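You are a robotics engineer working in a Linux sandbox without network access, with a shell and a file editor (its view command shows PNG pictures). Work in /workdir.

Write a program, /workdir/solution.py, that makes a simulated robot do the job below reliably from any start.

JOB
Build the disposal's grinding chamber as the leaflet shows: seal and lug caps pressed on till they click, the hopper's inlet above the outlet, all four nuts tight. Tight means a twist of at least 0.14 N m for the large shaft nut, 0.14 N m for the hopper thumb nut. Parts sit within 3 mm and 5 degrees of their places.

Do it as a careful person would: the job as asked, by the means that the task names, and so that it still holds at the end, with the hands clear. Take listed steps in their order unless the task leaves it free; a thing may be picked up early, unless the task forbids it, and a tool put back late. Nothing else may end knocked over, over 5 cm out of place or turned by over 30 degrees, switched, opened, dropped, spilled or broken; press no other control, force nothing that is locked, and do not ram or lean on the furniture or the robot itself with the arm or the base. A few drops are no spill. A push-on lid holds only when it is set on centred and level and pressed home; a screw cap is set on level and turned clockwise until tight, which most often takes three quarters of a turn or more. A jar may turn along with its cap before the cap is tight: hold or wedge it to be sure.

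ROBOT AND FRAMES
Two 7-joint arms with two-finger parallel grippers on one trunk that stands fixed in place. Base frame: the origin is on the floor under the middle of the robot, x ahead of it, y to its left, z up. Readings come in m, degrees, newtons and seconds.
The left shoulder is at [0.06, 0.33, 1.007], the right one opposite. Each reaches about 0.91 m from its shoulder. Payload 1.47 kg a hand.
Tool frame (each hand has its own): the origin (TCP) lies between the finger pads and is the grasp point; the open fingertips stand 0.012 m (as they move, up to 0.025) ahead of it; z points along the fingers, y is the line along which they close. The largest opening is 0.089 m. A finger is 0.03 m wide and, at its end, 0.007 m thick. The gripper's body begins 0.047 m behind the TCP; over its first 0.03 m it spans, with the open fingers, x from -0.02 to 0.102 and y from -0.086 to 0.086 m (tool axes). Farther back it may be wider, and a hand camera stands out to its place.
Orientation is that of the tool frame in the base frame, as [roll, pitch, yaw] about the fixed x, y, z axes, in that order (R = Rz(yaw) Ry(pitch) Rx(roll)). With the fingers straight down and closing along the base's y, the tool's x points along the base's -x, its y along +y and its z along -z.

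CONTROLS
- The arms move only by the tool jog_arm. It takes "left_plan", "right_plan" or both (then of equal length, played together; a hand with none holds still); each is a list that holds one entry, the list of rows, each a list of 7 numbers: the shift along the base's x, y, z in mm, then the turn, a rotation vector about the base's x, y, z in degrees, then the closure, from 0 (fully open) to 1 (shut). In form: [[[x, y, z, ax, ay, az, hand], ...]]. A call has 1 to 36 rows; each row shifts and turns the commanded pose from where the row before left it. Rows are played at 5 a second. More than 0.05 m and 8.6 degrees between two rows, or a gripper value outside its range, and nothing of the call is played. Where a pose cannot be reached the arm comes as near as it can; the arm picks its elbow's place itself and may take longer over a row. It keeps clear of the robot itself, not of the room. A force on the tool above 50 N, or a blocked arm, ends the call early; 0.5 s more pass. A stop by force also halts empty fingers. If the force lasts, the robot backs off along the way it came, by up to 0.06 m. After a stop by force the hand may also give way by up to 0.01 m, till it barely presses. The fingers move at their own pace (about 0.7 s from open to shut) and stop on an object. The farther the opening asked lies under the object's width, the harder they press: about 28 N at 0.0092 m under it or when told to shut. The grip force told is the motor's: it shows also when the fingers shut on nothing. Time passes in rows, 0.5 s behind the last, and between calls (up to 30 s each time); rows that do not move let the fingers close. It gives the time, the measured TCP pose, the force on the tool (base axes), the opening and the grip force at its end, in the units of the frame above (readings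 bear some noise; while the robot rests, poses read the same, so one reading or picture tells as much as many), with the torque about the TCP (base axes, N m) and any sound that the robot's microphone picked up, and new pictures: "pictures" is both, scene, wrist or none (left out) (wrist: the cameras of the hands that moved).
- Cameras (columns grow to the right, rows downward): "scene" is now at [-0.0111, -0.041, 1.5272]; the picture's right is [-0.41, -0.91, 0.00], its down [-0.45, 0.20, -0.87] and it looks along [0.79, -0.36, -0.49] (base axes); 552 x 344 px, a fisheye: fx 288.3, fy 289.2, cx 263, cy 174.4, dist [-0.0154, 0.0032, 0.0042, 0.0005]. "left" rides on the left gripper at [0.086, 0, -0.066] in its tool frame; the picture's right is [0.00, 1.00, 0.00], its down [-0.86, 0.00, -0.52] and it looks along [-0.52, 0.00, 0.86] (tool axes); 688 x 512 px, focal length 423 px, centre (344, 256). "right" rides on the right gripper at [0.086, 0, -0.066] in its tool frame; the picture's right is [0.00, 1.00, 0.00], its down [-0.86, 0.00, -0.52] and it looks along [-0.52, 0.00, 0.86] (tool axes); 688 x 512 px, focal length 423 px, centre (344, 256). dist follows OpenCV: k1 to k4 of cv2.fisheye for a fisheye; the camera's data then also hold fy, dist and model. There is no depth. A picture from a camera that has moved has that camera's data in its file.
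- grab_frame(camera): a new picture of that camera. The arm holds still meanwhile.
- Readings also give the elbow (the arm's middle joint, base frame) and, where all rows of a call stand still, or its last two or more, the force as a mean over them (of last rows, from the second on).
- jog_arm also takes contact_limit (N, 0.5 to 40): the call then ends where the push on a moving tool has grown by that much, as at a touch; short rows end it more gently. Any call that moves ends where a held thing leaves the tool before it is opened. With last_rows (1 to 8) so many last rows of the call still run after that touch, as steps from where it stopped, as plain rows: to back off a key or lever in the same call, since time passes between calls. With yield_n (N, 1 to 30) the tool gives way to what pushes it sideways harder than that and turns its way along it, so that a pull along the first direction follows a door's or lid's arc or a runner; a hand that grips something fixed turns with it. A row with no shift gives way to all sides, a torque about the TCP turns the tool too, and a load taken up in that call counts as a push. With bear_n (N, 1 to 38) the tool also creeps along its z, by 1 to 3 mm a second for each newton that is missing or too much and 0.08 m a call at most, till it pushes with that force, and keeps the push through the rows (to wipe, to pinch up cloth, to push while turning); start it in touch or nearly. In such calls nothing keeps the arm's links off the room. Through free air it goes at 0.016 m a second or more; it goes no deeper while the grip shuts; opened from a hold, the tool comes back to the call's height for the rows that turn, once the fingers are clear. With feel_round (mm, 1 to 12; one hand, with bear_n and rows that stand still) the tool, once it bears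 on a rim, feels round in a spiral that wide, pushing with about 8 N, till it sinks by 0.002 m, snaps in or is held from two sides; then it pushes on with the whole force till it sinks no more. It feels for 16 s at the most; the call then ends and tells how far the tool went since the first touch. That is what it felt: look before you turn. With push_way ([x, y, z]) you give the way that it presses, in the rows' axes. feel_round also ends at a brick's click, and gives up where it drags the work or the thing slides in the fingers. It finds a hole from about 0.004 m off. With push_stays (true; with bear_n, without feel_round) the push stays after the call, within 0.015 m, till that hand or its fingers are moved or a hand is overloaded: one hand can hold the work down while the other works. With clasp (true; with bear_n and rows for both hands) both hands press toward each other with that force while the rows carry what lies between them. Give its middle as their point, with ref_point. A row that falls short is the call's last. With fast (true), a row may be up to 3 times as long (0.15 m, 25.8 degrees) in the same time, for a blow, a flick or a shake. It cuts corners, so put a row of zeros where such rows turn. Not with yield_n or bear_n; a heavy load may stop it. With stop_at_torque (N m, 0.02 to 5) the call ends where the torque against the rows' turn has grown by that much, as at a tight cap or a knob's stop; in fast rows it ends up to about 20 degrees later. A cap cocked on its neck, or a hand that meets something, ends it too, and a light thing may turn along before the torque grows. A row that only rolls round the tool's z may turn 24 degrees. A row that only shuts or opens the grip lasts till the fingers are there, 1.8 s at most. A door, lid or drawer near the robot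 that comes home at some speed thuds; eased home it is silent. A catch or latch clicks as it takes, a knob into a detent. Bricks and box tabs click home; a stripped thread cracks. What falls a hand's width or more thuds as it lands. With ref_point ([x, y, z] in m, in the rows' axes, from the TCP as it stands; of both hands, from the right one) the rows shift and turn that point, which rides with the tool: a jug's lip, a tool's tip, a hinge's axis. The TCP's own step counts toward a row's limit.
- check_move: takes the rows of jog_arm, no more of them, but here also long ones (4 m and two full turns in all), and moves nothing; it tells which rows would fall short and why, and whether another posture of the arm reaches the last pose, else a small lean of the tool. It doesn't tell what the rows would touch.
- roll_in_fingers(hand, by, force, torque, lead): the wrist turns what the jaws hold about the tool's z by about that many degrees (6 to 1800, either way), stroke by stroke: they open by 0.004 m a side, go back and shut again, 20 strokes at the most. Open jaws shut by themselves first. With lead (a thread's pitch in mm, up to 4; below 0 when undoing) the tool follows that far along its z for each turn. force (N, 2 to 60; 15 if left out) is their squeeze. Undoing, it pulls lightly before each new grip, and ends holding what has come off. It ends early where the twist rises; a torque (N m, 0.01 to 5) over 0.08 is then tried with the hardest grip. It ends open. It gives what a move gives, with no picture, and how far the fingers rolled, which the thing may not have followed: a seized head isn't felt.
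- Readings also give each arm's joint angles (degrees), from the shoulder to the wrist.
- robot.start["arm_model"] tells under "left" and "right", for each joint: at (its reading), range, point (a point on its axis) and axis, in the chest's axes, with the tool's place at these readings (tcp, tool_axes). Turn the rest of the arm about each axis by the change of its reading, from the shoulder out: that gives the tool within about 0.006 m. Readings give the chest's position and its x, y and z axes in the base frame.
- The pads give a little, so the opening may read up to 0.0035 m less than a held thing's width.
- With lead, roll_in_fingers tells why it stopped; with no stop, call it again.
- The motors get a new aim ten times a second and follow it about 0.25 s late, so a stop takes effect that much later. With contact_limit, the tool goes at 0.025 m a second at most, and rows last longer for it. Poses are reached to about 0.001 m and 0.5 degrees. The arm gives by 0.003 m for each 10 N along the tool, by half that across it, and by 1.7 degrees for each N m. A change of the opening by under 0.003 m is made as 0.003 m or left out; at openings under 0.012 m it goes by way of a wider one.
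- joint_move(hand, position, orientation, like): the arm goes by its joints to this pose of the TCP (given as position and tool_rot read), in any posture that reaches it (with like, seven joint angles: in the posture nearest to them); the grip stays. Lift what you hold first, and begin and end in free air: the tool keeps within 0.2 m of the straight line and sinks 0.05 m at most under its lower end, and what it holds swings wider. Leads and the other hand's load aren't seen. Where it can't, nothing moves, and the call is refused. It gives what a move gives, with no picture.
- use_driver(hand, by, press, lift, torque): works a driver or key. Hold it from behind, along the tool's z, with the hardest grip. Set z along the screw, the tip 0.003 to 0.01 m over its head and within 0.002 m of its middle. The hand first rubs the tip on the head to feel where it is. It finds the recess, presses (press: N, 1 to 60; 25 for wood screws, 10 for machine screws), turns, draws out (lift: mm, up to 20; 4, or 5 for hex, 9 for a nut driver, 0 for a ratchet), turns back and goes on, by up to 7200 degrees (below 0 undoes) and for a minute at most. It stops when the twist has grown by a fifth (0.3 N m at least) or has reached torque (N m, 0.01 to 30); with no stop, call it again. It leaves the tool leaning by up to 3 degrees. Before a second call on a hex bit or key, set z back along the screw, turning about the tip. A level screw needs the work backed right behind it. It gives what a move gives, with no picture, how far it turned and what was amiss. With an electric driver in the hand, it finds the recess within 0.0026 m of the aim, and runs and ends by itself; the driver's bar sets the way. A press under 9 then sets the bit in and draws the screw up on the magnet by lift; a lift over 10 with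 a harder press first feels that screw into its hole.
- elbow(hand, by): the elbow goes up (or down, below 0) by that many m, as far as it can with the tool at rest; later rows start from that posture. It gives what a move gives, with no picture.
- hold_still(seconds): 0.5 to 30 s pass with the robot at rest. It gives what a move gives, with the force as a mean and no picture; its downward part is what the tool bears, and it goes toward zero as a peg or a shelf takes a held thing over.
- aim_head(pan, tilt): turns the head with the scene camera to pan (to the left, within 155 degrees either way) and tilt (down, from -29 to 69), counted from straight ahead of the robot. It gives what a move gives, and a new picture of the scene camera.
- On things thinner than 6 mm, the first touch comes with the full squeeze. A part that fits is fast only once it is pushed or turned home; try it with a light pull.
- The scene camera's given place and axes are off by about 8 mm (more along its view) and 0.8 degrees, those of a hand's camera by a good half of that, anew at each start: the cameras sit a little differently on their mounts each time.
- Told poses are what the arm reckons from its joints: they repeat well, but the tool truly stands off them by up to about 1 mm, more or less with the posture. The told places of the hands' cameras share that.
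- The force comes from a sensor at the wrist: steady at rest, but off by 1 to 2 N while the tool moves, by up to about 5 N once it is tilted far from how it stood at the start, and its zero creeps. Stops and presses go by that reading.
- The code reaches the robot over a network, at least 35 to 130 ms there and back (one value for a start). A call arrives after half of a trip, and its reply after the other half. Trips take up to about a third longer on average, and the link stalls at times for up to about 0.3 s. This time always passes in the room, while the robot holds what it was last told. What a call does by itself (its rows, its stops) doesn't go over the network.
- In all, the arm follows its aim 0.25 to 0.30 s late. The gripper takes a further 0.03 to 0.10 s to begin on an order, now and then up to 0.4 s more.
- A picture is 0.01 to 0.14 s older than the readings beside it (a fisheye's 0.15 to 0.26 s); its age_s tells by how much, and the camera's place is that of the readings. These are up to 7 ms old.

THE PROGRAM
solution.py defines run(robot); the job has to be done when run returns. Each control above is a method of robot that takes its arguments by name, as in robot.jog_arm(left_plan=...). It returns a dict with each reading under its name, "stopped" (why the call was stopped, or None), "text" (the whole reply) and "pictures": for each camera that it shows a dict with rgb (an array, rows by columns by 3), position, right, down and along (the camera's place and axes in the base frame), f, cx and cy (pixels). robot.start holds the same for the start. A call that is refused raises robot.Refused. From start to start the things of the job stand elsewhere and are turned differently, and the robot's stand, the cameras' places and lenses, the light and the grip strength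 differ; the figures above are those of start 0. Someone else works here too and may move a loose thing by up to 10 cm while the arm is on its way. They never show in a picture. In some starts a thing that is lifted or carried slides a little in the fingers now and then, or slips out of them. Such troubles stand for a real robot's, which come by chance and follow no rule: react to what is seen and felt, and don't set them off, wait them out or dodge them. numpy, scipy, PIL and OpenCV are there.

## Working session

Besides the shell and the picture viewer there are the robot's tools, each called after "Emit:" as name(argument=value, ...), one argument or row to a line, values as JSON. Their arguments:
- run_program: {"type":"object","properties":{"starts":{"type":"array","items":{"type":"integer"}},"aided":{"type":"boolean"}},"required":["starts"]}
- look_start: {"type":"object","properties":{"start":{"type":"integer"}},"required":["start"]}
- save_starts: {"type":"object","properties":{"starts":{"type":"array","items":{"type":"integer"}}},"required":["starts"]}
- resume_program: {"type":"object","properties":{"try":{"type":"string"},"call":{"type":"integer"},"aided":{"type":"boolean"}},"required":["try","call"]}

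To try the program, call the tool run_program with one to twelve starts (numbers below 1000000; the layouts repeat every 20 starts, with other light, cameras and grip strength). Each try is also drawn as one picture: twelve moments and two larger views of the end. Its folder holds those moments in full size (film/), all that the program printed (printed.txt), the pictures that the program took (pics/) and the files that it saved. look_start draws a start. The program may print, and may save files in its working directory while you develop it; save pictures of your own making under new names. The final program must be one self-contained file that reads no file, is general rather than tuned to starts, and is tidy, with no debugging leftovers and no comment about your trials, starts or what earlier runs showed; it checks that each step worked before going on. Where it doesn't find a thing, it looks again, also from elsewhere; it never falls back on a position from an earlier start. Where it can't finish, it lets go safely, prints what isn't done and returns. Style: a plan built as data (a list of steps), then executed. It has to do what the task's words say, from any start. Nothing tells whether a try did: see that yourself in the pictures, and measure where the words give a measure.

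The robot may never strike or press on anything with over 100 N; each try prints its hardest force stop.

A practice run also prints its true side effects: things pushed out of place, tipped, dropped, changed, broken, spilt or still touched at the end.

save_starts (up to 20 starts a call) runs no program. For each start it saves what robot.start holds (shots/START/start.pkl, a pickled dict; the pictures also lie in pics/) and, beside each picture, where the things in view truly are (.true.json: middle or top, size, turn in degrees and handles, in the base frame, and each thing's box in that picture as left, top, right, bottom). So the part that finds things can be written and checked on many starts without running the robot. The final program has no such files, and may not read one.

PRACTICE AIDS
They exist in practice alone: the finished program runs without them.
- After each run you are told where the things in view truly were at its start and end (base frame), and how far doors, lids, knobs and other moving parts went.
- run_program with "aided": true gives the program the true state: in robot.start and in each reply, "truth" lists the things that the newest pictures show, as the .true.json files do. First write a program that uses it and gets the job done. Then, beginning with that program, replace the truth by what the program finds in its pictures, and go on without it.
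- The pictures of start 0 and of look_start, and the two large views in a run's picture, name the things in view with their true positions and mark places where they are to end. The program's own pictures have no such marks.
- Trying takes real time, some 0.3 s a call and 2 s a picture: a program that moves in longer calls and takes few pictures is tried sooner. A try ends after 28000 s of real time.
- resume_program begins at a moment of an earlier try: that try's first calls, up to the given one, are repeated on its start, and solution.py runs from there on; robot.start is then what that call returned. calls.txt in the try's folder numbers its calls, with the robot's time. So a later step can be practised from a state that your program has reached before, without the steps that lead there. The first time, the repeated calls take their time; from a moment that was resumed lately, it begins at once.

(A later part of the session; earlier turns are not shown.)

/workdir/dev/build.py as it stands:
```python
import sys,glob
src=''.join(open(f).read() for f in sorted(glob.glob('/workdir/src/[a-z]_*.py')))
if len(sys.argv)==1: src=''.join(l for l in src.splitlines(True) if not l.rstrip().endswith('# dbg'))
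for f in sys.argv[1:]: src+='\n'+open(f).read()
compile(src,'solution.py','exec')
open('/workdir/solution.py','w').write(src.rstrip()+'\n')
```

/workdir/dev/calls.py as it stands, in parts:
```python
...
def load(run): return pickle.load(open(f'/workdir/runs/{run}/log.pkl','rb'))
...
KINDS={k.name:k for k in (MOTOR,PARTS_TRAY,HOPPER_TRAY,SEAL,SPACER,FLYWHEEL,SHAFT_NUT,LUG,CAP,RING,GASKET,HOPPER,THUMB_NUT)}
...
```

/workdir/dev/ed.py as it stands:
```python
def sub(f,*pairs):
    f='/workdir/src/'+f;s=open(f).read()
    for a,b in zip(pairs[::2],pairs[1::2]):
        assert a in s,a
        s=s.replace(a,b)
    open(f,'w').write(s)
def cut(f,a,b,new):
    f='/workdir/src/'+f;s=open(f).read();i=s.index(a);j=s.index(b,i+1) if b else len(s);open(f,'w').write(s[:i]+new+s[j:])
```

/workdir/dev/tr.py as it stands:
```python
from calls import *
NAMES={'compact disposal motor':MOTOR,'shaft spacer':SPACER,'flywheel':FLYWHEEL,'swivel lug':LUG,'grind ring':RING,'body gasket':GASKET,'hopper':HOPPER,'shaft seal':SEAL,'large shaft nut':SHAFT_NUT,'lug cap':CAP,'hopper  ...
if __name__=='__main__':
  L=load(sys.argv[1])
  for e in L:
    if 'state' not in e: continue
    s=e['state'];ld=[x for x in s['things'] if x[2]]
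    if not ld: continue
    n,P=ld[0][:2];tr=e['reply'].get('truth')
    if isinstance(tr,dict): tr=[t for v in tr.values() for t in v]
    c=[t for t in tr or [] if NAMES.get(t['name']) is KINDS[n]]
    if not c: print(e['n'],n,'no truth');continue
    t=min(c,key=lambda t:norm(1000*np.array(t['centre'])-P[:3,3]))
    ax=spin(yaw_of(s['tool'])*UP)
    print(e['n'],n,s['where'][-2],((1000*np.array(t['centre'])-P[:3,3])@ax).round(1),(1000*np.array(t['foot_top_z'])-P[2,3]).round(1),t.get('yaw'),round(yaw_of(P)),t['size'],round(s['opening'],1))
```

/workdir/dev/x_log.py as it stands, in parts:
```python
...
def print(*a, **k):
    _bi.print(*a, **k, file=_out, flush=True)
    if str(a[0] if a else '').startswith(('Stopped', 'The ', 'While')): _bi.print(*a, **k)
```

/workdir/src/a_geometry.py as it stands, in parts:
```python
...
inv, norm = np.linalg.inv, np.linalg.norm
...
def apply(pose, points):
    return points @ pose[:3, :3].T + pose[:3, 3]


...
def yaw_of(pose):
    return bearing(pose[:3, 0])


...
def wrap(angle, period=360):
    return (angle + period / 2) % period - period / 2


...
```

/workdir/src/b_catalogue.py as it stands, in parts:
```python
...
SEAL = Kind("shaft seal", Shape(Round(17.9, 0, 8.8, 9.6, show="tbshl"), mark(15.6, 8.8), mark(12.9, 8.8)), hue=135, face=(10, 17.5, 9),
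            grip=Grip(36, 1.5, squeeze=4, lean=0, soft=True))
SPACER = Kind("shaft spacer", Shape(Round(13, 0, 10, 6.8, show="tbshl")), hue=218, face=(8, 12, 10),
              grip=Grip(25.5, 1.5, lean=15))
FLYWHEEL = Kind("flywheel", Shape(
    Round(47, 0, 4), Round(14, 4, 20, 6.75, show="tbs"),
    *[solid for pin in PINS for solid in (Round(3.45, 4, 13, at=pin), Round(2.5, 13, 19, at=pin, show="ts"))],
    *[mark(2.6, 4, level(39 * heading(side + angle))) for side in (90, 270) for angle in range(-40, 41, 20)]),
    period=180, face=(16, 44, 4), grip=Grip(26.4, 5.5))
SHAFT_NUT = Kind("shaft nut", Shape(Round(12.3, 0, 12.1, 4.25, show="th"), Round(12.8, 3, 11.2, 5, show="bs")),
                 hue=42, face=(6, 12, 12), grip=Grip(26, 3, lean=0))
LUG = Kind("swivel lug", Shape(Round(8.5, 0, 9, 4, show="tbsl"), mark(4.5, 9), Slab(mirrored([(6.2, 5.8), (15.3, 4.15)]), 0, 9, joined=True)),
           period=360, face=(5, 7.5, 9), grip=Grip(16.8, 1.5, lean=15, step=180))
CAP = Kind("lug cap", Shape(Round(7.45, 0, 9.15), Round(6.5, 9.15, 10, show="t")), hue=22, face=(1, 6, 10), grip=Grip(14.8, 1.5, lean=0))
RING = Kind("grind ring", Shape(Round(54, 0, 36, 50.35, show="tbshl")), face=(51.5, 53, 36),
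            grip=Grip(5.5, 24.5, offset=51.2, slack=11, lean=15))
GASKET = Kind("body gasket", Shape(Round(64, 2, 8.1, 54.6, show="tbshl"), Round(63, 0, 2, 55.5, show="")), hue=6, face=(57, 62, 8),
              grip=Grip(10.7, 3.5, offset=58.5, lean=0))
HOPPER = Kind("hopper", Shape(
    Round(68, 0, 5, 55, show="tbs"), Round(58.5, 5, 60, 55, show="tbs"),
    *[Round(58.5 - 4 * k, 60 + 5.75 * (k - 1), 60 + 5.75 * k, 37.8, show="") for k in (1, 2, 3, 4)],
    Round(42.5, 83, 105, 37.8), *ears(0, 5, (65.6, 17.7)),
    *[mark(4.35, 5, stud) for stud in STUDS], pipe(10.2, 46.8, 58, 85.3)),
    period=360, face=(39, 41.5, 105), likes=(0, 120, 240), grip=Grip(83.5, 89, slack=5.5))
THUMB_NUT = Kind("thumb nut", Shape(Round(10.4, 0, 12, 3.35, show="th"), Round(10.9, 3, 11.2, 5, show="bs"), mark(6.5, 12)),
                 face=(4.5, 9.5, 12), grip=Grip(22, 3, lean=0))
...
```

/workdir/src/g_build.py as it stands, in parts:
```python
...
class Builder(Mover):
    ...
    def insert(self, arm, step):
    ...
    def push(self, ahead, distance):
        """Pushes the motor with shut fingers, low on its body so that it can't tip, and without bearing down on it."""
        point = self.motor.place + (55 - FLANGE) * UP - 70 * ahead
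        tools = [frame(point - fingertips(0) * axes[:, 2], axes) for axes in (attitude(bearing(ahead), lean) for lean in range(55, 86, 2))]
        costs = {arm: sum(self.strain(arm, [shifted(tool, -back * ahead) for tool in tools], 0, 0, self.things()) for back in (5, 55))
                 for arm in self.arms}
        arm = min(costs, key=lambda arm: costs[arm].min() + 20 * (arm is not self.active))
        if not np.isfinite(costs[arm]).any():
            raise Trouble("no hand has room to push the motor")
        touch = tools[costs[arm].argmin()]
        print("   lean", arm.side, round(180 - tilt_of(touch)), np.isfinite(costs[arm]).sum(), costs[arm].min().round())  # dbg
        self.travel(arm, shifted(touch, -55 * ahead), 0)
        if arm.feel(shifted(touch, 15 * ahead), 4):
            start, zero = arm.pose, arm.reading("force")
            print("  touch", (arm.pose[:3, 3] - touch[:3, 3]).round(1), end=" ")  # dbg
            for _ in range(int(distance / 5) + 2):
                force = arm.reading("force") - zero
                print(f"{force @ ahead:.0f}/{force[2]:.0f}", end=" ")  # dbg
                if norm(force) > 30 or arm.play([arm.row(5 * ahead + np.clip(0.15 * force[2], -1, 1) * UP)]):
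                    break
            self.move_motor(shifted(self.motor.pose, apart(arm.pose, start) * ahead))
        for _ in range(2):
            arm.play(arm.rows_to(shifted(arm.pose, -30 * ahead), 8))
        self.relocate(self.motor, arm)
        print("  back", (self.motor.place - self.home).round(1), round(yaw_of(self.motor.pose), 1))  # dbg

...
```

```bash
cd /workdir/dev; for r in ../runs/024_*; do echo "== $r"; grep "SURVEY\|touch\|lean\|While" $r/out.txt | sed 's/#[0-9]*@[0-9]* *//g; s/  */ /g' | cut -c1-250; done; cat > sv.py <<'EOF'
from calls import *
from lay import things
from tr import NAMES
EOF
cat > /tmp/t3.py <<'EOF'
import sys; sys.path.insert(0,'/workdir/dev')
from calls import *
NAMES={'shaft spacer':SPACER,'flywheel':FLYWHEEL,'swivel lug':LUG,'grind ring':RING,'body gasket':GASKET,'hopper':HOPPER,'shaft seal':SEAL,'large shaft nut':SHAFT_NUT,'lug cap':CAP,'hopper thumb nut':THUMB_NUT}
OFF={HOPPER:(0,8.4),LUG:(3.5,0)}
for r in sorted(glob.glob('/workdir/runs/024_*')):
    L=load(r.split('/')[-1]);st=[x for x in L if x['name']=='step' and x['step']==3][0]['saved']
    tru=[t for e in L if 'reply' in e for t in (e['reply'].get('truth') or []) if t['name'] in NAMES]
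    worst=(0,'');wy=0
    for n,p,_,_ in st['things']:
        k=KINDS[n]
        if not k.grip: continue
        c=apply(p,np.r_[OFF.get(k,(0,0)),0]);d,t=min(((norm(1000*np.array(t['centre'][:2])-c[:2]),t) for t in tru if NAMES[t['name']] is k),key=lambda x:x[0])
        worst=max(worst,(d,n))
        if k.period: wy=max(wy,abs(wrap(yaw_of(p)-t['yaw'],k.period)))
    print(r[-8:],len(st['things']),'%.1f'%worst[0],worst[1],'yaw %.1f'%wy)
EOF
python3 /tmp/t3.py
```

```text
== ../runs/024_start10
SURVEY 12 of 12 nut0.99 nut0.97 spacer0.96 nut0.96 seal0.94 nut0.93 lug0.88 flywheel0.88 lug0.86 ring0.86 cap0.84 cap0.80
 SURVEY 12 of 12 nut0.94 seal0.94 spacer0.92 flywheel0.89 nut0.88 ring0.86 nut0.86 lug0.83 cap0.81 lug0.80 nut0.76 cap0.73
 SURVEY 2 of 2 gasket0.95 hopper0.88
 SURVEY 2 of 2 gasket0.93 hopper0.83
 lean left 59 16 8.0
 touch [-1.4 -0.7 -0.8] 0/0 -5/1 -12/2 -13/2 -16/4 -10/1 -14/2 -10/1 -17/3 -10/0 -13/2 -10/1 -16/3 -11/1 -11/2 -15/3 back [-3. -1. 0.8] -96.0
== ../runs/024_start22
SURVEY 12 of 12 nut0.98 nut0.98 spacer0.97 seal0.95 nut0.93 nut0.91 flywheel0.90 ring0.90 lug0.89 lug0.87 cap0.84 cap0.80
 SURVEY 12 of 12 seal0.97 spacer0.96 nut0.94 nut0.92 nut0.91 flywheel0.90 ring0.90 nut0.89 lug0.89 cap0.88 cap0.82 lug0.82
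 SURVEY 2 of 2 gasket0.95 hopper0.79
 SURVEY 2 of 2 gasket0.92 hopper0.77
 lean right 59 8 3.0
 touch [-1. -0.1 0.1] 0/0 -9/2 -16/4 -12/3 -14/3 -11/0 -14/3 -11/1 -11/1 -13/1 -16/4 -10/0 -16/2 -10/0 -11/0 -11/1 -14/2 -11/1 -11/1 -10/0 -13/1 back [0.2 0.5 0.7] -89.2
== ../runs/024_start24
SURVEY 12 of 12 nut0.98 nut0.97 spacer0.96 seal0.94 nut0.92 nut0.91 flywheel0.90 lug0.89 ring0.85 lug0.85 cap0.85 cap0.83
 SURVEY 12 of 12 seal0.96 nut0.96 spacer0.95 nut0.93 nut0.93 cap0.90 flywheel0.90 nut0.88 lug0.87 ring0.86 lug0.86 cap0.78
 SURVEY 2 of 2 gasket0.96 hopper0.78
 SURVEY 2 of 2 gasket0.91 hopper0.77
 lean right 61 10 1.0
 touch [ 0.1 -0.9 0.2] 0/0 -9/2 -12/3 -10/2 -18/4 -9/-0 -16/3 -10/0 -11/0 -13/3 back [-0.6 0.9 1. ] 100.1
== ../runs/024_start26
SURVEY 12 of 12 seal0.99 nut0.99 spacer0.98 nut0.98 nut0.96 flywheel0.95 nut0.95 ring0.92 lug0.92 lug0.91 cap0.90 cap0.85
 SURVEY 12 of 12 seal0.99 nut0.97 nut0.96 nut0.96 spacer0.95 flywheel0.95 nut0.94 ring0.93 lug0.92 lug0.91 cap0.90 cap0.87
SURVEY 2 of 2 gasket0.96 hopper0.90
 SURVEY 2 of 2 gasket0.97 hopper0.85
== ../runs/024_start29
SURVEY 12 of 12 nut0.99 spacer0.98 nut0.97 seal0.93 nut0.93 nut0.91 cap0.90 lug0.90 flywheel0.90 lug0.89 ring0.87 cap0.86
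 SURVEY 12 of 12 nut0.97 seal0.97 spacer0.95 nut0.93 nut0.92 nut0.92 flywheel0.90 cap0.87 lug0.86 lug0.85 ring0.85 cap0.79
 SURVEY 2 of 2 gasket0.96 hopper0.88
 SURVEY 2 of 2 gasket0.94 hopper0.82
 lean right 61 10 1.0
 touch [0.3 0.3 0.1] 0/0 -10/3 -19/4 -12/2 -11/2 -14/2 -10/1 -16/3 -10/0 -10/1 -13/2 -11/1 -13/2 -12/2 -11/1 -14/2 -15/1 -9/-0 -16/2 -12/1 -12/2 -17/3 -11/1 -20/5 back [ 0.4 -0.6 0.5] -83.2
== ../runs/024_start3
SURVEY 12 of 12 spacer0.94 nut0.89 lug0.88 nut0.88 seal0.87 nut0.85 cap0.85 lug0.85 nut0.84 ring0.83 flywheel0.81 cap0.77
 SURVEY 12 of 12 seal0.93 spacer0.90 nut0.90 nut0.90 nut0.88 lug0.88 nut0.87 ring0.84 lug0.82 flywheel0.81 cap0.75 cap0.74
 SURVEY 2 of 2 gasket0.93 hopper0.73
 SURVEY 2 of 2 gasket0.92 hopper0.74
 lean left 59 16 8.0
 touch [0.3 0.3 0. ] 0/0 -7/2 -12/3 -11/0 -16/4 -10/0 -19/6 -10/0 -14/2 -10/1 -17/4 -10/0 -14/2 -12/2 -13/1 back [-6.6 -1.8 2.3] -92.8
== ../runs/024_start32
SURVEY 12 of 12 nut0.99 spacer0.97 seal0.94 nut0.94 lug0.92 lug0.92 nut0.91 flywheel0.90 nut0.89 cap0.88 ring0.87 cap0.84
 SURVEY 12 of 12 seal0.98 nut0.97 spacer0.96 nut0.95 nut0.93 lug0.91 nut0.90 flywheel0.90 cap0.89 ring0.88 lug0.85 cap0.81
 SURVEY 2 of 2 gasket0.94 hopper0.84
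 SURVEY 2 of 2 gasket0.93 hopper0.82
 lean left 59 16 9.0
 touch [-1.3 -1. -0.7] 0/0 -7/0 -14/2 -11/0 -17/3 -10/0 -20/7 -10/1 -14/2 -10/0 -13/2 back [-2.1 -4.7 0.2] -11.5
== ../runs/024_start33
SURVEY 12 of 12 nut0.99 nut0.99 spacer0.98 seal0.94 nut0.92 flywheel0.90 lug0.89 lug0.89 nut0.89 ring0.86 cap0.81 cap0.79
 SURVEY 12 of 12 spacer0.97 seal0.96 nut0.90 nut0.90 flywheel0.89 nut0.89 lug0.89 cap0.88 nut0.87 ring0.87 lug0.80 cap0.76
 SURVEY 2 of 2 gasket0.95 hopper0.89
 SURVEY 2 of 2 gasket0.94 hopper0.83
 lean left 59 16 10.0
 touch [-1.1 0.1 -0. ] 0/0 -7/1 -13/4 -15/2 -11/1 -15/3 -14/2 -11/1 -20/8 -10/0 -14/2 -14/2 -11/2 -15/2 -12/1 -16/3 -13/2 -14/2 -11/1 -22/8 -11/1 -18/3 back [-0.7 -3.4 1.9] 17.5
== ../runs/024_start34
SURVEY 12 of 12 nut0.99 spacer0.98 nut0.97 seal0.95 nut0.94 nut0.91 lug0.91 lug0.90 flywheel0.90 ring0.89 cap0.84 cap0.83
 SURVEY 12 of 12 nut0.97 spacer0.97 seal0.96 cap0.94 nut0.94 nut0.92 flywheel0.89 lug0.89 nut0.88 ring0.87 lug0.80 cap0.73
 SURVEY 2 of 2 gasket0.96 hopper0.91
 SURVEY 2 of 2 gasket0.94 hopper0.85
 lean right 55 1 18.0
 touch [-2.7 -0.9 0.2] 0/0 -10/4 -17/6 -12/2 -8/-2 -18/5 -12/1 -8/-2 -12/2 -16/4 -12/2 -9/-1 -19/5 -9/-1 -14/2 -11/2 -11/1 -11/2 -17/4 -12/2 -8/-1 -15/4 -10/-0 -16/3 -11/1 -11/1 -17/4 -10/1 back [1.5 4.2 0.5] -177.4
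== ../runs/024_start36
SURVEY 12 of 12 spacer0.95 nut0.89 lug0.89 nut0.87 seal0.87 lug0.86 cap0.86 ring0.84 cap0.83 nut0.82 flywheel0.81 nut0.73
 SURVEY 12 of 12 spacer0.96 seal0.90 nut0.86 nut0.86 nut0.85 ring0.85 lug0.85 lug0.84 flywheel0.81 nut0.81 cap0.79 cap0.76
 SURVEY 2 of 2 gasket0.94 hopper0.79
 SURVEY 2 of 2 gasket0.93 hopper0.78
== ../runs/024_start7
SURVEY 12 of 12 spacer0.94 cap0.89 nut0.88 lug0.87 nut0.86 lug0.86 seal0.85 nut0.83 ring0.83 cap0.80 flywheel0.79 nut0.78
 SURVEY 12 of 12 spacer0.91 seal0.90 nut0.88 nut0.86 lug0.85 nut0.83 nut0.83 ring0.82 cap0.79 flywheel0.78 lug0.77 cap0.76
 SURVEY 2 of 2 gasket0.95 hopper0.89
 SURVEY 2 of 2 gasket0.92 hopper0.85
== ../runs/024_start8
SURVEY 12 of 12 spacer0.93 lug0.86 nut0.82 cap0.82 cap0.82 lug0.80 nut0.80 ring0.77 seal0.76 nut0.72 nut0.71 flywheel0.71
 SURVEY 12 of 12 spacer0.94 lug0.87 seal0.87 lug0.83 nut0.80 ring0.78 cap0.78 nut0.77 nut0.76 nut0.74 cap0.74 flywheel0.70
 SURVEY 2 of 2 gasket0.95 hopper0.78
 SURVEY 2 of 2 gasket0.93 hopper0.76
_start10 17 2.8 flywheel yaw 1.6
_start22 17 1.1 shaft spacer yaw 3.7
_start24 17 1.7 hopper yaw 2.3
_start26 17 1.4 flywheel yaw 2.5
_start29 17 1.8 grind ring yaw 3.1
4_start3 17 1.7 swivel lug yaw 2.8
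_start32 17 1.4 hopper yaw 2.8
_start33 17 0.9 body gasket yaw 2.9
_start34 17 2.7 swivel lug yaw 2.2
_start36 17 2.3 flywheel yaw 1.4
4_start7 17 1.4 body gasket yaw 2.6
4_start8 17 1.4 hopper yaw 1.2
```

```bash
cd /workdir/dev; python3 - <<'EOF'
from ed import *
sub('g_build.py','np.clip(0.15 * force[2], -1, 1)','np.clip(0.15 * (force[2] + 2), -1, 1)')
EOF
python3 build.py x_log.py
```

```text
(no output)
```

Emit:
run_program(
  starts=[40,42,44,47,48,51,52,53,54,55,56,57],
  aided=true,
)

```text
start 40: the program ran to its end; ended at 37 s after 29 calls; force stops 0; side effects: none; picture: runs/025_start40/film.png
truly, at the start (base frame, m): compact disposal motor middle [0.667, -0.132, 0.825], turned -97.0 degrees; shaft spacer middle [0.564, -0.398, 0.749], turned -83.0 degrees; flywheel middle [0.791, -0.464, 0.754], turned -83.0 degrees; swivel lug middle [0.615, -0.34, 0.748], turned -83.0 degrees; swivel lug middle [0.622, -0.395, 0.748], turned -83.0 degrees; grind ring middle [0.773, -0.344, 0.762], turned -83.0 degrees; body gasket middle [0.591, 0.199, 0.756], turned -90.0 degrees; hopper middle [0.744, 0.146, 0.796], turned -90.0 degrees; shaft seal middle [0.557, -0.343, 0.748], turned -83.0 degrees; large shaft nut middle [0.57, -0.454, 0.75], turned -83.0 degrees; lug cap middle [0.628, -0.447, 0.749], turned -83.0 degrees; lug cap middle [0.634, -0.503, 0.749], turned -83.0 degrees; hopper thumb nut middle [0.577, -0.51, 0.75], turned -83.0 degrees; hopper thumb nut middle [0.679, -0.385, 0.75], turned -83.0 degrees; hopper thumb nut middle [0.685, -0.441, 0.75], turned -83.0 degrees
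truly, at the end (base frame, m): compact disposal motor middle [0.667, -0.132, 0.825], turned -97.0 degrees; shaft spacer middle [0.564, -0.398, 0.749], turned -83.0 degrees; flywheel middle [0.791, -0.464, 0.754], turned -83.0 degrees; swivel lug middle [0.615, -0.34, 0.748], turned -83.0 degrees; swivel lug middle [0.622, -0.395, 0.748], turned -83.0 degrees; grind ring middle [0.773, -0.344, 0.762], turned -83.0 degrees; body gasket middle [0.591, 0.199, 0.756], turned -90.0 degrees; hopper middle [0.744, 0.146, 0.796], turned -90.0 degrees; shaft seal middle [0.557, -0.343, 0.748], turned -83.0 degrees; large shaft nut middle [0.57, -0.454, 0.75], turned -83.0 degrees; lug cap middle [0.628, -0.447, 0.749], turned -83.0 degrees; lug cap middle [0.634, -0.503, 0.749], turned -83.0 degrees; hopper thumb nut middle [0.577, -0.51, 0.75], turned -83.0 degrees; hopper thumb nut middle [0.679, -0.385, 0.75], turned -83.0 degrees; hopper thumb nut middle [0.685, -0.441, 0.75], turned -83.0 degrees
While finding the motor: the motor was not found.
While finding the motor: the motor was not found.
While finding the motor: the motor was not found.
Stopped while finding the motor: it went wrong too often.

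start 42: the program ran to its end; ended at 1374 s after 683 calls; force stops 0; side effects: none; picture: runs/025_start42/film.png
truly, at the start (base frame, m): compact disposal motor middle [0.673, 0.006, 0.825], turned -89.0 degrees; shaft spacer middle [0.559, -0.283, 0.749], turned -84.0 degrees; flywheel middle [0.786, -0.352, 0.754], turned -84.0 degrees; swivel lug middle [0.612, -0.225, 0.748], turned -84.0 degrees; swivel lug middle [0.617, -0.281, 0.748], turned -84.0 degrees; grind ring middle [0.769, -0.231, 0.762], turned -84.0 degrees; body gasket middle [0.613, 0.294, 0.756], turned -87.0 degrees; hopper middle [0.768, 0.25, 0.796], turned -87.0 degrees; shaft seal middle [0.554, -0.228, 0.748], turned -84.0 degrees; large shaft nut middle [0.565, -0.339, 0.75], turned -84.0 degrees; lug cap middle [0.623, -0.333, 0.749], turned -84.0 degrees; lug cap middle [0.629, -0.389, 0.749], turned -84.0 degrees; hopper thumb nut middle [0.571, -0.395, 0.75], turned -84.0 degrees; hopper thumb nut middle [0.675, -0.271, 0.75], turned -84.0 degrees; hopper thumb nut middle [0.681, -0.327, 0.75], turned -84.0 degrees; flywheel tray middle [0.68, -0.299, 0.745], turned -84.0 degrees
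truly, at the end (base frame, m): compact disposal motor middle [0.673, 0.004, 0.825], turned -92.0 degrees; flywheel middle [0.671, 0.004, 0.89], turned -92.0 degrees; swivel lug middle [0.671, 0.032, 0.889], turned -95.0 degrees; grind ring middle [0.672, 0.004, 0.879], turned -40.0 degrees; hopper middle [0.682, 0.004, 0.922], turned -92.0 degrees; large shaft nut middle [0.672, 0.004, 0.907], turned 13.0 degrees; lug cap middle [0.672, 0.035, 0.899], turned 20.0 degrees; lug cap middle [0.67, -0.027, 0.899], turned 32.0 degrees
While fitting a grind ring: the grind ring has slid in the fingers.
The grinding chamber is built.

start 44: the program ran to its end; ended at 1231 s after 618 calls; force stops 0; side effects: none; picture: runs/025_start44/film.png
truly, at the start (base frame, m): compact disposal motor middle [0.673, -0.077, 0.825], turned 103.0 degrees; shaft spacer middle [0.617, -0.321, 0.749], turned -97.0 degrees; flywheel middle [0.822, -0.438, 0.754], turned -97.0 degrees; swivel lug middle [0.681, -0.276, 0.748], turned -97.0 degrees; swivel lug middle [0.674, -0.332, 0.748], turned -97.0 degrees; grind ring middle [0.833, -0.317, 0.762], turned -97.0 degrees; body gasket middle [0.66, 0.238, 0.756], turned -93.0 degrees; hopper middle [0.81, 0.176, 0.796], turned -93.0 degrees; shaft seal middle [0.623, -0.266, 0.748], turned -97.0 degrees; large shaft nut middle [0.61, -0.377, 0.75], turned -97.0 degrees; lug cap middle [0.668, -0.384, 0.749], turned -97.0 degrees; lug cap middle [0.661, -0.439, 0.749], turned -97.0 degrees; hopper thumb nut middle [0.604, -0.433, 0.75], turned -97.0 degrees; hopper thumb nut middle [0.732, -0.335, 0.75], turned -97.0 degrees; hopper thumb nut middle [0.725, -0.391, 0.75], turned -97.0 degrees
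truly, at the end (base frame, m): compact disposal motor middle [0.632, -0.087, 0.825], turned 103.0 degrees; flywheel middle [0.633, -0.087, 0.89], turned -78.0 degrees; grind ring middle [0.633, -0.087, 0.879], turned -99.0 degrees; body gasket middle [0.633, -0.087, 0.865], turned -141.0 degrees; hopper middle [0.669, 0.238, 0.804], turned -107.0 degrees; large shaft nut middle [0.633, -0.086, 0.907], turned 7.0 degrees
While fitting a hopper: the hopper is no longer where it was.
While fitting a hopper: the hopper is no longer where it was.
While fitting a hopper: the hopper is no longer where it was.
While fitting a hopper: the hopper is no longer where it was.
While fitting a hopper: the hopper is no longer where it was.
While fitting a hopper: the hopper is no longer where it was.
While fitting a hopper: the hopper is no longer where it was.
While fitting a hopper: the hopper is no longer where it was.
Stopped while fitting a hopper: it went wrong too often.

start 47: the program ran to its end; ended at 1097 s after 549 calls; force stops 0; side effects: none; picture: runs/025_start47/film.png
truly, at the start (base frame, m): compact disposal motor middle [0.612, -0.135, 0.825], turned 9.0 degrees; shaft spacer middle [0.578, -0.387, 0.749], turned -90.0 degrees; flywheel middle [0.796, -0.48, 0.754], turned -90.0 degrees; swivel lug middle [0.636, -0.335, 0.748], turned -90.0 degrees; swivel lug middle [0.636, -0.391, 0.748], turned -90.0 degrees; grind ring middle [0.792, -0.358, 0.762], turned -90.0 degrees; body gasket middle [0.598, 0.184, 0.756], turned -90.0 degrees; hopper middle [0.751, 0.131, 0.796], turned -90.0 degrees; shaft seal middle [0.578, -0.331, 0.748], turned -90.0 degrees; large shaft nut middle [0.578, -0.443, 0.75], turned -90.0 degrees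; lug cap middle [0.636, -0.444, 0.749], turned -90.0 degrees; lug cap middle [0.636, -0.5, 0.749], turned -90.0 degrees; hopper thumb nut middle [0.578, -0.499, 0.75], turned -90.0 degrees; hopper thumb nut middle [0.694, -0.388, 0.75], turned -90.0 degrees; hopper thumb nut middle [0.694, -0.444, 0.75], turned -90.0 degrees; flywheel tray middle [0.696, -0.416, 0.745], turned -90.0 degrees
truly, at the end (base frame, m): compact disposal motor middle [0.612, -0.135, 0.825], turned 9.0 degrees; flywheel middle [0.612, -0.136, 0.89], turned 9.0 degrees; grind ring middle [0.612, -0.136, 0.879], turned -51.0 degrees; body gasket middle [0.598, 0.184, 0.756], turned -90.0 degrees; hopper middle [0.751, 0.131, 0.796], turned -90.0 degrees; large shaft nut middle [0.612, -0.136, 0.907], turned 13.0 degrees
While fitting a body gasket: the fingers don't get round the body gasket.
While fitting a body gasket: the body gasket is no longer where it was.
While fitting a body gasket: the fingers don't get round the body gasket.
While fitting a body gasket: the fingers don't get round the body gasket.
While fitting a body gasket: the body gasket is no longer where it was.
While fitting a body gasket: the fingers don't get round the body gasket.
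While fitting a body gasket: the fingers don't get round the body gasket.
While fitting a body gasket: the fingers don't get round the body gasket.
Stopped while fitting a body gasket: it went wrong too often.

start 48: the program ran to its end; ended at 1260 s after 609 calls; force stops 0; side effects: none; picture: runs/025_start48/film.png
truly, at the start (base frame, m): compact disposal motor middle [0.454, -0.006, 0.825], turned -92.0 degrees; shaft spacer middle [0.313, -0.3, 0.749], turned -89.0 degrees; flywheel middle [0.54, -0.394, 0.754], turned 90.0 degrees; swivel lug middle [0.37, -0.246, 0.748], turned -89.0 degrees; swivel lug middle [0.371, -0.302, 0.748], turned -89.0 degrees; grind ring middle [0.526, -0.265, 0.762], turned -89.0 degrees; body gasket middle [0.359, 0.311, 0.756], turned -97.0 degrees; hopper middle [0.505, 0.241, 0.796], turned -97.0 degrees; shaft seal middle [0.312, -0.244, 0.748], turned -89.0 degrees; large shaft nut middle [0.314, -0.356, 0.75], turned -89.0 degrees; lug cap middle [0.372, -0.354, 0.749], turned -89.0 degrees; lug cap middle [0.374, -0.41, 0.749], turned -89.0 degrees; hopper thumb nut middle [0.316, -0.412, 0.75], turned -89.0 degrees; hopper thumb nut middle [0.429, -0.297, 0.75], turned -89.0 degrees; hopper thumb nut middle [0.43, -0.353, 0.75], turned -89.0 degrees; flywheel tray middle [0.432, -0.325, 0.745], turned -89.0 degrees
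truly, at the end (base frame, m): compact disposal motor middle [0.454, -0.006, 0.825], turned -92.0 degrees; flywheel middle [0.453, -0.005, 0.89], turned 87.0 degrees; grind ring middle [0.453, -0.005, 0.879], turned -45.0 degrees; hopper middle [0.462, -0.006, 0.922], turned -92.0 degrees; large shaft nut middle [0.453, -0.006, 0.907], turned 27.0 degrees; lug cap middle [0.454, 0.026, 0.899], turned 0.0 degrees; hopper thumb nut middle [0.404, -0.084, 0.88], turned -162.0 degrees; hopper thumb nut middle [0.409, 0.075, 0.88], turned 50.0 degrees; flywheel tray middle [0.432, -0.325, 0.745], turned -89.0 degrees; hopper tray middle [0.444, 0.266, 0.746], turned -97.0 degrees
The grinding chamber is built.

start 51: the program ran to its end; ended at 1366 s after 651 calls; force stops 0; side effects: none; picture: runs/025_start51/film.png
truly, at the start (base frame, m): compact disposal motor middle [0.663, -0.014, 0.825], turned -107.0 degrees; shaft spacer middle [0.564, -0.311, 0.749], turned -92.0 degrees; flywheel middle [0.783, -0.422, 0.754], turned -149.0 degrees; swivel lug middle [0.624, -0.261, 0.748], turned -92.0 degrees; swivel lug middle [0.622, -0.317, 0.748], turned -92.0 degrees; grind ring middle [0.779, -0.289, 0.762], turned -92.0 degrees; body gasket middle [0.594, 0.289, 0.756], turned -88.0 degrees; hopper middle [0.748, 0.24, 0.796], turned -88.0 degrees; shaft seal middle [0.566, -0.255, 0.748], turned -92.0 degrees; large shaft nut middle [0.562, -0.367, 0.75], turned -92.0 degrees; lug cap middle [0.62, -0.369, 0.749], turned -92.0 degrees; lug cap middle [0.618, -0.425, 0.749], turned -92.0 degrees; hopper thumb nut middle [0.56, -0.423, 0.75], turned -92.0 degrees; hopper thumb nut middle [0.68, -0.315, 0.75], turned -92.0 degrees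; hopper thumb nut middle [0.678, -0.371, 0.75], turned -92.0 degrees; flywheel tray middle [0.681, -0.344, 0.745], turned -92.0 degrees
truly, at the end (base frame, m): compact disposal motor middle [0.658, -0.018, 0.825], turned -106.0 degrees; flywheel middle [0.656, -0.018, 0.89], turned -105.0 degrees; swivel lug middle [0.663, 0.008, 0.889], turned -104.0 degrees; swivel lug middle [0.647, -0.051, 0.889], turned -105.0 degrees; grind ring middle [0.656, -0.018, 0.879], turned -49.0 degrees; hopper middle [0.665, -0.021, 0.922], turned -107.0 degrees; large shaft nut middle [0.656, -0.018, 0.907], turned 17.0 degrees; lug cap middle [0.664, 0.012, 0.899], turned 14.0 degrees; lug cap middle [0.648, -0.048, 0.899], turned 9.0 degrees; hopper thumb nut middle [0.59, -0.081, 0.88], turned -173.0 degrees; hopper thumb nut middle [0.744, -0.043, 0.88], turned -70.0 degrees; hopper thumb nut middle [0.634, 0.072, 0.88], turned 51.0 degrees
The grinding chamber is built.

start 52: the program ran to its end; ended at 1680 s after 742 calls; force stops 0; side effects: none; picture: runs/025_start52/film.png
truly, at the start (base frame, m): compact disposal motor middle [0.687, -0.078, 0.825], turned -12.0 degrees; shaft spacer middle [0.599, -0.323, 0.749], turned -91.0 degrees; flywheel middle [0.815, -0.42, 0.754], turned -91.0 degrees; swivel lug middle [0.659, -0.272, 0.748], turned -91.0 degrees; swivel lug middle [0.657, -0.328, 0.748], turned -91.0 degrees; grind ring middle [0.814, -0.298, 0.762], turned -91.0 degrees; body gasket middle [0.65, 0.243, 0.756], turned -85.0 degrees; hopper middle [0.807, 0.203, 0.796], turned -85.0 degrees; shaft seal middle [0.601, -0.267, 0.748], turned -91.0 degrees; large shaft nut middle [0.598, -0.379, 0.75], turned -91.0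 degrees; lug cap middle [0.656, -0.38, 0.749], turned -91.0 degrees; lug cap middle [0.655, -0.436, 0.749], turned -91.0 degrees; hopper thumb nut middle [0.597, -0.435, 0.75], turned -91.0 degrees; hopper thumb nut middle [0.715, -0.326, 0.75], turned -91.0 degrees; hopper thumb nut middle [0.714, -0.382, 0.75], turned -91.0 degrees
truly, at the end (base frame, m): compact disposal motor middle [0.682, -0.08, 0.825], turned -13.0 degrees; flywheel middle [0.681, -0.082, 0.89], turned -12.0 degrees; swivel lug middle [0.654, -0.076, 0.889], turned -12.0 degrees; swivel lug middle [0.714, -0.089, 0.889], turned -14.0 degrees; grind ring middle [0.682, -0.081, 0.879], turned -44.0 degrees; hopper middle [0.684, -0.073, 0.922], turned -13.0 degrees; large shaft nut middle [0.682, -0.082, 0.907], turned 11.0 degrees; lug cap middle [0.651, -0.075, 0.899], turned -70.0 degrees; lug cap middle [0.712, -0.088, 0.899], turned -77.0 degrees; hopper thumb nut middle [0.749, -0.144, 0.88], turned -82.0 degrees; hopper thumb nut middle [0.702, 0.008, 0.88], turned 23.0 degrees; hopper thumb nut middle [0.594, -0.109, 0.88], turned 145.0 degrees
While fitting a lug cap: it does not click.
While fitting a grind ring: the grind ring has slid in the fingers.
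The grinding chamber is built.

start 53: the program ran to its end; ended at 378 s after 227 calls; force stops 0; side effects: cham wheel is still touched; picture: runs/025_start53/film.png
truly, at the start (base frame, m): compact disposal motor middle [0.7, -0.02, 0.825], turned 17.0 degrees; shaft spacer middle [0.602, -0.267, 0.749], turned -88.0 degrees; flywheel middle [0.822, -0.353, 0.754], turned -88.0 degrees; swivel lug middle [0.658, -0.213, 0.748], turned -88.0 degrees; swivel lug middle [0.66, -0.269, 0.748], turned -88.0 degrees; grind ring middle [0.815, -0.231, 0.762], turned -88.0 degrees; body gasket middle [0.651, 0.294, 0.756], turned -86.0 degrees; hopper middle [0.806, 0.251, 0.796], turned -86.0 degrees; shaft seal middle [0.6, -0.211, 0.748], turned -88.0 degrees; large shaft nut middle [0.603, -0.323, 0.75], turned -88.0 degrees; lug cap middle [0.661, -0.322, 0.749], turned -88.0 degrees; lug cap middle [0.663, -0.378, 0.749], turned -88.0 degrees; hopper thumb nut middle [0.605, -0.379, 0.75], turned -88.0 degrees; hopper thumb nut middle [0.718, -0.264, 0.75], turned -88.0 degrees; hopper thumb nut middle [0.719, -0.32, 0.75], turned -88.0 degrees
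truly, at the end (base frame, m): compact disposal motor middle [0.602, -0.039, 0.825], turned 15.0 degrees; flywheel middle [0.601, -0.04, 0.961], turned -165.0 degrees; grind ring middle [0.815, -0.231, 0.762], turned -88.0 degrees; body gasket middle [0.651, 0.294, 0.756], turned -86.0 degrees; hopper middle [0.806, 0.251, 0.796], turned -86.0 degrees; shaft seal middle [0.602, -0.04, 0.866], turned -74.0 degrees; flywheel tray middle [0.721, -0.292, 0.745], turned -88.0 degrees; hopper tray middle [0.743, 0.265, 0.746], turned -86.0 degrees
While fitting a flywheel: stopped in row 4 (right hand): the held thing left the tool; the commanded pose is now the measured one.
While fitting a flywheel: the flywheel has slid in the fingers.
While fitting a flywheel: there is no room to put the flywheel down.
While fitting a flywheel: there is no room to put the flywheel down.
While fitting a flywheel: there is no room to put the flywheel down.
While fitting a flywheel: there is no room to put the flywheel down.
While fitting a flywheel: there is no room to put the flywheel down.
While fitting a flywheel: there is no room to put the flywheel down.
Stopped while fitting a flywheel: it went wrong too often.
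The hands are not clear: there is no room to put the flywheel down.

start 54: the program ran to its end; ended at 1538 s after 763 calls; force stops 0; side effects: none; picture: runs/025_start54/film.png
truly, at the start (base frame, m): compact disposal motor middle [0.716, -0.028, 0.825], turned -167.0 degrees; shaft spacer middle [0.541, -0.272, 0.749], turned -89.0 degrees; flywheel middle [0.76, -0.359, 0.754], turned -89.0 degrees; swivel lug middle [0.597, -0.218, 0.748], turned -89.0 degrees; swivel lug middle [0.599, -0.274, 0.748], turned -89.0 degrees; grind ring middle [0.754, -0.238, 0.762], turned -89.0 degrees; body gasket middle [0.614, 0.278, 0.756], turned -81.0 degrees; hopper middle [0.773, 0.251, 0.796], turned -81.0 degrees; shaft seal middle [0.539, -0.216, 0.748], turned -89.0 degrees; large shaft nut middle [0.542, -0.328, 0.75], turned -89.0 degrees; lug cap middle [0.6, -0.327, 0.749], turned -89.0 degrees; lug cap middle [0.601, -0.383, 0.749], turned -89.0 degrees; hopper thumb nut middle [0.543, -0.384, 0.75], turned -89.0 degrees; hopper thumb nut middle [0.656, -0.27, 0.75], turned -89.0 degrees; hopper thumb nut middle [0.658, -0.326, 0.75], turned -89.0 degrees; hopper tray middle [0.708, 0.258, 0.746], turned -81.0 degrees
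truly, at the end (base frame, m): compact disposal motor middle [0.718, -0.027, 0.825], turned -179.0 degrees; flywheel middle [0.718, -0.026, 0.89], turned -1.0 degrees; swivel lug middle [0.683, -0.026, 0.889], turned 179.0 degrees; grind ring middle [0.718, -0.026, 0.879], turned -73.0 degrees; hopper middle [0.719, -0.034, 0.922], turned -179.0 degrees; large shaft nut middle [0.718, -0.026, 0.907], turned 6.0 degrees; lug cap middle [0.687, -0.026, 0.899], turned -53.0 degrees
While fitting a hopper: the hopper has slid in the fingers.
While fitting a thumb nut: the thumb nut is no longer where it was.
While fitting a thumb nut: the thumb nut is no longer where it was.
The grinding chamber is built.

start 55: the program ran to its end; ended at 1258 s after 655 calls; force stops 0; side effects: none; picture: runs/025_start55/film.png
truly, at the start (base frame, m): compact disposal motor middle [0.677, -0.06, 0.825], turned 8.0 degrees; shaft spacer middle [0.549, -0.304, 0.749], turned -93.0 degrees; flywheel middle [0.746, -0.415, 0.754], turned 19.0 degrees; swivel lug middle [0.609, -0.254, 0.748], turned -93.0 degrees; swivel lug middle [0.607, -0.31, 0.748], turned -93.0 degrees; grind ring middle [0.764, -0.284, 0.762], turned -93.0 degrees; body gasket middle [0.595, 0.24, 0.756], turned -90.0 degrees; hopper middle [0.748, 0.187, 0.796], turned -90.0 degrees; shaft seal middle [0.552, -0.248, 0.748], turned -93.0 degrees; large shaft nut middle [0.547, -0.36, 0.75], turned -93.0 degrees; lug cap middle [0.605, -0.363, 0.749], turned -93.0 degrees; lug cap middle [0.602, -0.419, 0.749], turned -93.0 degrees; hopper thumb nut middle [0.544, -0.416, 0.75], turned -93.0 degrees; hopper thumb nut middle [0.665, -0.309, 0.75], turned -93.0 degrees; hopper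 thumb nut middle [0.662, -0.365, 0.75], turned -93.0 degrees
truly, at the end (base frame, m): compact disposal motor middle [0.623, -0.079, 0.825], turned 8.0 degrees; flywheel middle [0.623, -0.08, 0.89], turned 6.0 degrees; grind ring middle [0.623, -0.08, 0.879], turned -70.0 degrees; body gasket middle [0.622, -0.081, 0.865], turned -125.0 degrees; hopper middle [0.748, 0.187, 0.796], turned -90.0 degrees; large shaft nut middle [0.623, -0.08, 0.907], turned 1.0 degrees
While fitting a lug cap: the lug cap has slid in the fingers.
While fitting a hopper: the hopper is no longer where it was.
While fitting a hopper: the hopper is no longer where it was.
While fitting a hopper: the hopper is no longer where it was.
While fitting a hopper: the hopper is no longer where it was.
While fitting a hopper: the hopper is no longer where it was.
While fitting a hopper: the hopper is no longer where it was.
While fitting a hopper: the hopper is no longer where it was.
While fitting a hopper: the hopper is no longer where it was.
Stopped while fitting a hopper: it went wrong too often.

start 56: the program ran to its end; ended at 1179 s after 594 calls; force stops 0; side effects: none; picture: runs/025_start56/film.png
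truly, at the start (base frame, m): compact disposal motor middle [0.433, -0.011, 0.825], turned 75.0 degrees; shaft spacer middle [0.302, -0.305, 0.749], turned -88.0 degrees; flywheel middle [0.524, -0.387, 0.754], turned -88.0 degrees; swivel lug middle [0.358, -0.25, 0.748], turned -88.0 degrees; swivel lug middle [0.36, -0.306, 0.748], turned -88.0 degrees; grind ring middle [0.515, -0.266, 0.762], turned -88.0 degrees; body gasket middle [0.365, 0.305, 0.756], turned -93.0 degrees; hopper middle [0.514, 0.244, 0.796], turned -93.0 degrees; shaft seal middle [0.3, -0.249, 0.748], turned -88.0 degrees; large shaft nut middle [0.304, -0.361, 0.75], turned -88.0 degrees; lug cap middle [0.362, -0.358, 0.749], turned -88.0 degrees; lug cap middle [0.365, -0.414, 0.749], turned -88.0 degrees; hopper thumb nut middle [0.307, -0.416, 0.75], turned -88.0 degrees; hopper thumb nut middle [0.418, -0.3, 0.75], turned -88.0 degrees; hopper thumb nut middle [0.42, -0.356, 0.75], turned -88.0 degrees; flywheel tray middle [0.421, -0.328, 0.745], turned -88.0 degrees
truly, at the end (base frame, m): compact disposal motor middle [0.433, -0.011, 0.825], turned 75.0 degrees; flywheel middle [0.434, -0.011, 0.89], turned -104.0 degrees; swivel lug middle [0.443, 0.022, 0.889], turned 75.0 degrees; grind ring middle [0.434, -0.011, 0.879], turned -42.0 degrees; hopper middle [0.425, -0.008, 0.922], turned 76.0 degrees; large shaft nut middle [0.434, -0.011, 0.907], turned 30.0 degrees; lug cap middle [0.442, 0.019, 0.899], turned 4.0 degrees; hopper thumb nut middle [0.345, 0.012, 0.88], turned 95.0 degrees; hopper thumb nut middle [0.458, -0.1, 0.88], turned -142.0 degrees; flywheel tray middle [0.421, -0.328, 0.745], turned -88.0 degrees; hopper tray middle [0.453, 0.265, 0.746],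 turned -93.0 degrees
The grinding chamber is built.

start 57: the program ran to its end; ended at 1325 s after 676 calls; force stops 0; side effects: none; picture: runs/025_start57/film.png
truly, at the start (base frame, m): compact disposal motor middle [0.683, -0.034, 0.825], turned 86.0 degrees; shaft spacer middle [0.61, -0.312, 0.749], turned -87.0 degrees; flywheel middle [0.832, -0.395, 0.754], turned -87.0 degrees; swivel lug middle [0.665, -0.257, 0.748], turned -87.0 degrees; swivel lug middle [0.668, -0.313, 0.748], turned -87.0 degrees; grind ring middle [0.822, -0.273, 0.762], turned -87.0 degrees; body gasket middle [0.684, 0.271, 0.756], turned -91.0 degrees; hopper middle [0.836, 0.216, 0.796], turned -91.0 degrees; shaft seal middle [0.607, -0.256, 0.748], turned -87.0 degrees; large shaft nut middle [0.612, -0.368, 0.75], turned -87.0 degrees; lug cap middle [0.67, -0.366, 0.749], turned -87.0 degrees; lug cap middle [0.673, -0.422, 0.749], turned -87.0 degrees; hopper thumb nut middle [0.615, -0.424, 0.75], turned -87.0 degrees; hopper thumb nut middle [0.726, -0.307, 0.75], turned -87.0 degrees; hopper thumb nut middle [0.728, -0.363, 0.75], turned -87.0 degrees; flywheel tray middle [0.729, -0.335, 0.745], turned -87.0 degrees
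truly, at the end (base frame, m): compact disposal motor middle [0.601, -0.065, 0.825], turned 88.0 degrees; flywheel middle [0.603, -0.066, 0.89], turned -92.0 degrees; grind ring middle [0.603, -0.065, 0.879], turned -4.0 degrees; body gasket middle [0.603, -0.065, 0.865], turned -123.0 degrees; hopper middle [0.693, 0.271, 0.804], turned -92.0 degrees; large shaft nut middle [0.603, -0.065, 0.907], turned 23.0 degrees
While fitting a shaft spacer: the shaft spacer is no longer where it was.
While fitting a grind ring: the grind ring has slid in the fingers.
While fitting a hopper: the hopper is no longer where it was.
While fitting a hopper: the hopper is no longer where it was.
While fitting a hopper: the hopper is no longer where it was.
While fitting a hopper: the hopper is no longer where it was.
While fitting a hopper: the hopper is no longer where it was.
While fitting a hopper: the hopper is no longer where it was.
While fitting a hopper: the hopper is no longer where it was.
While fitting a hopper: the hopper is no longer where it was.
Stopped while fitting a hopper: it went wrong too often.
```

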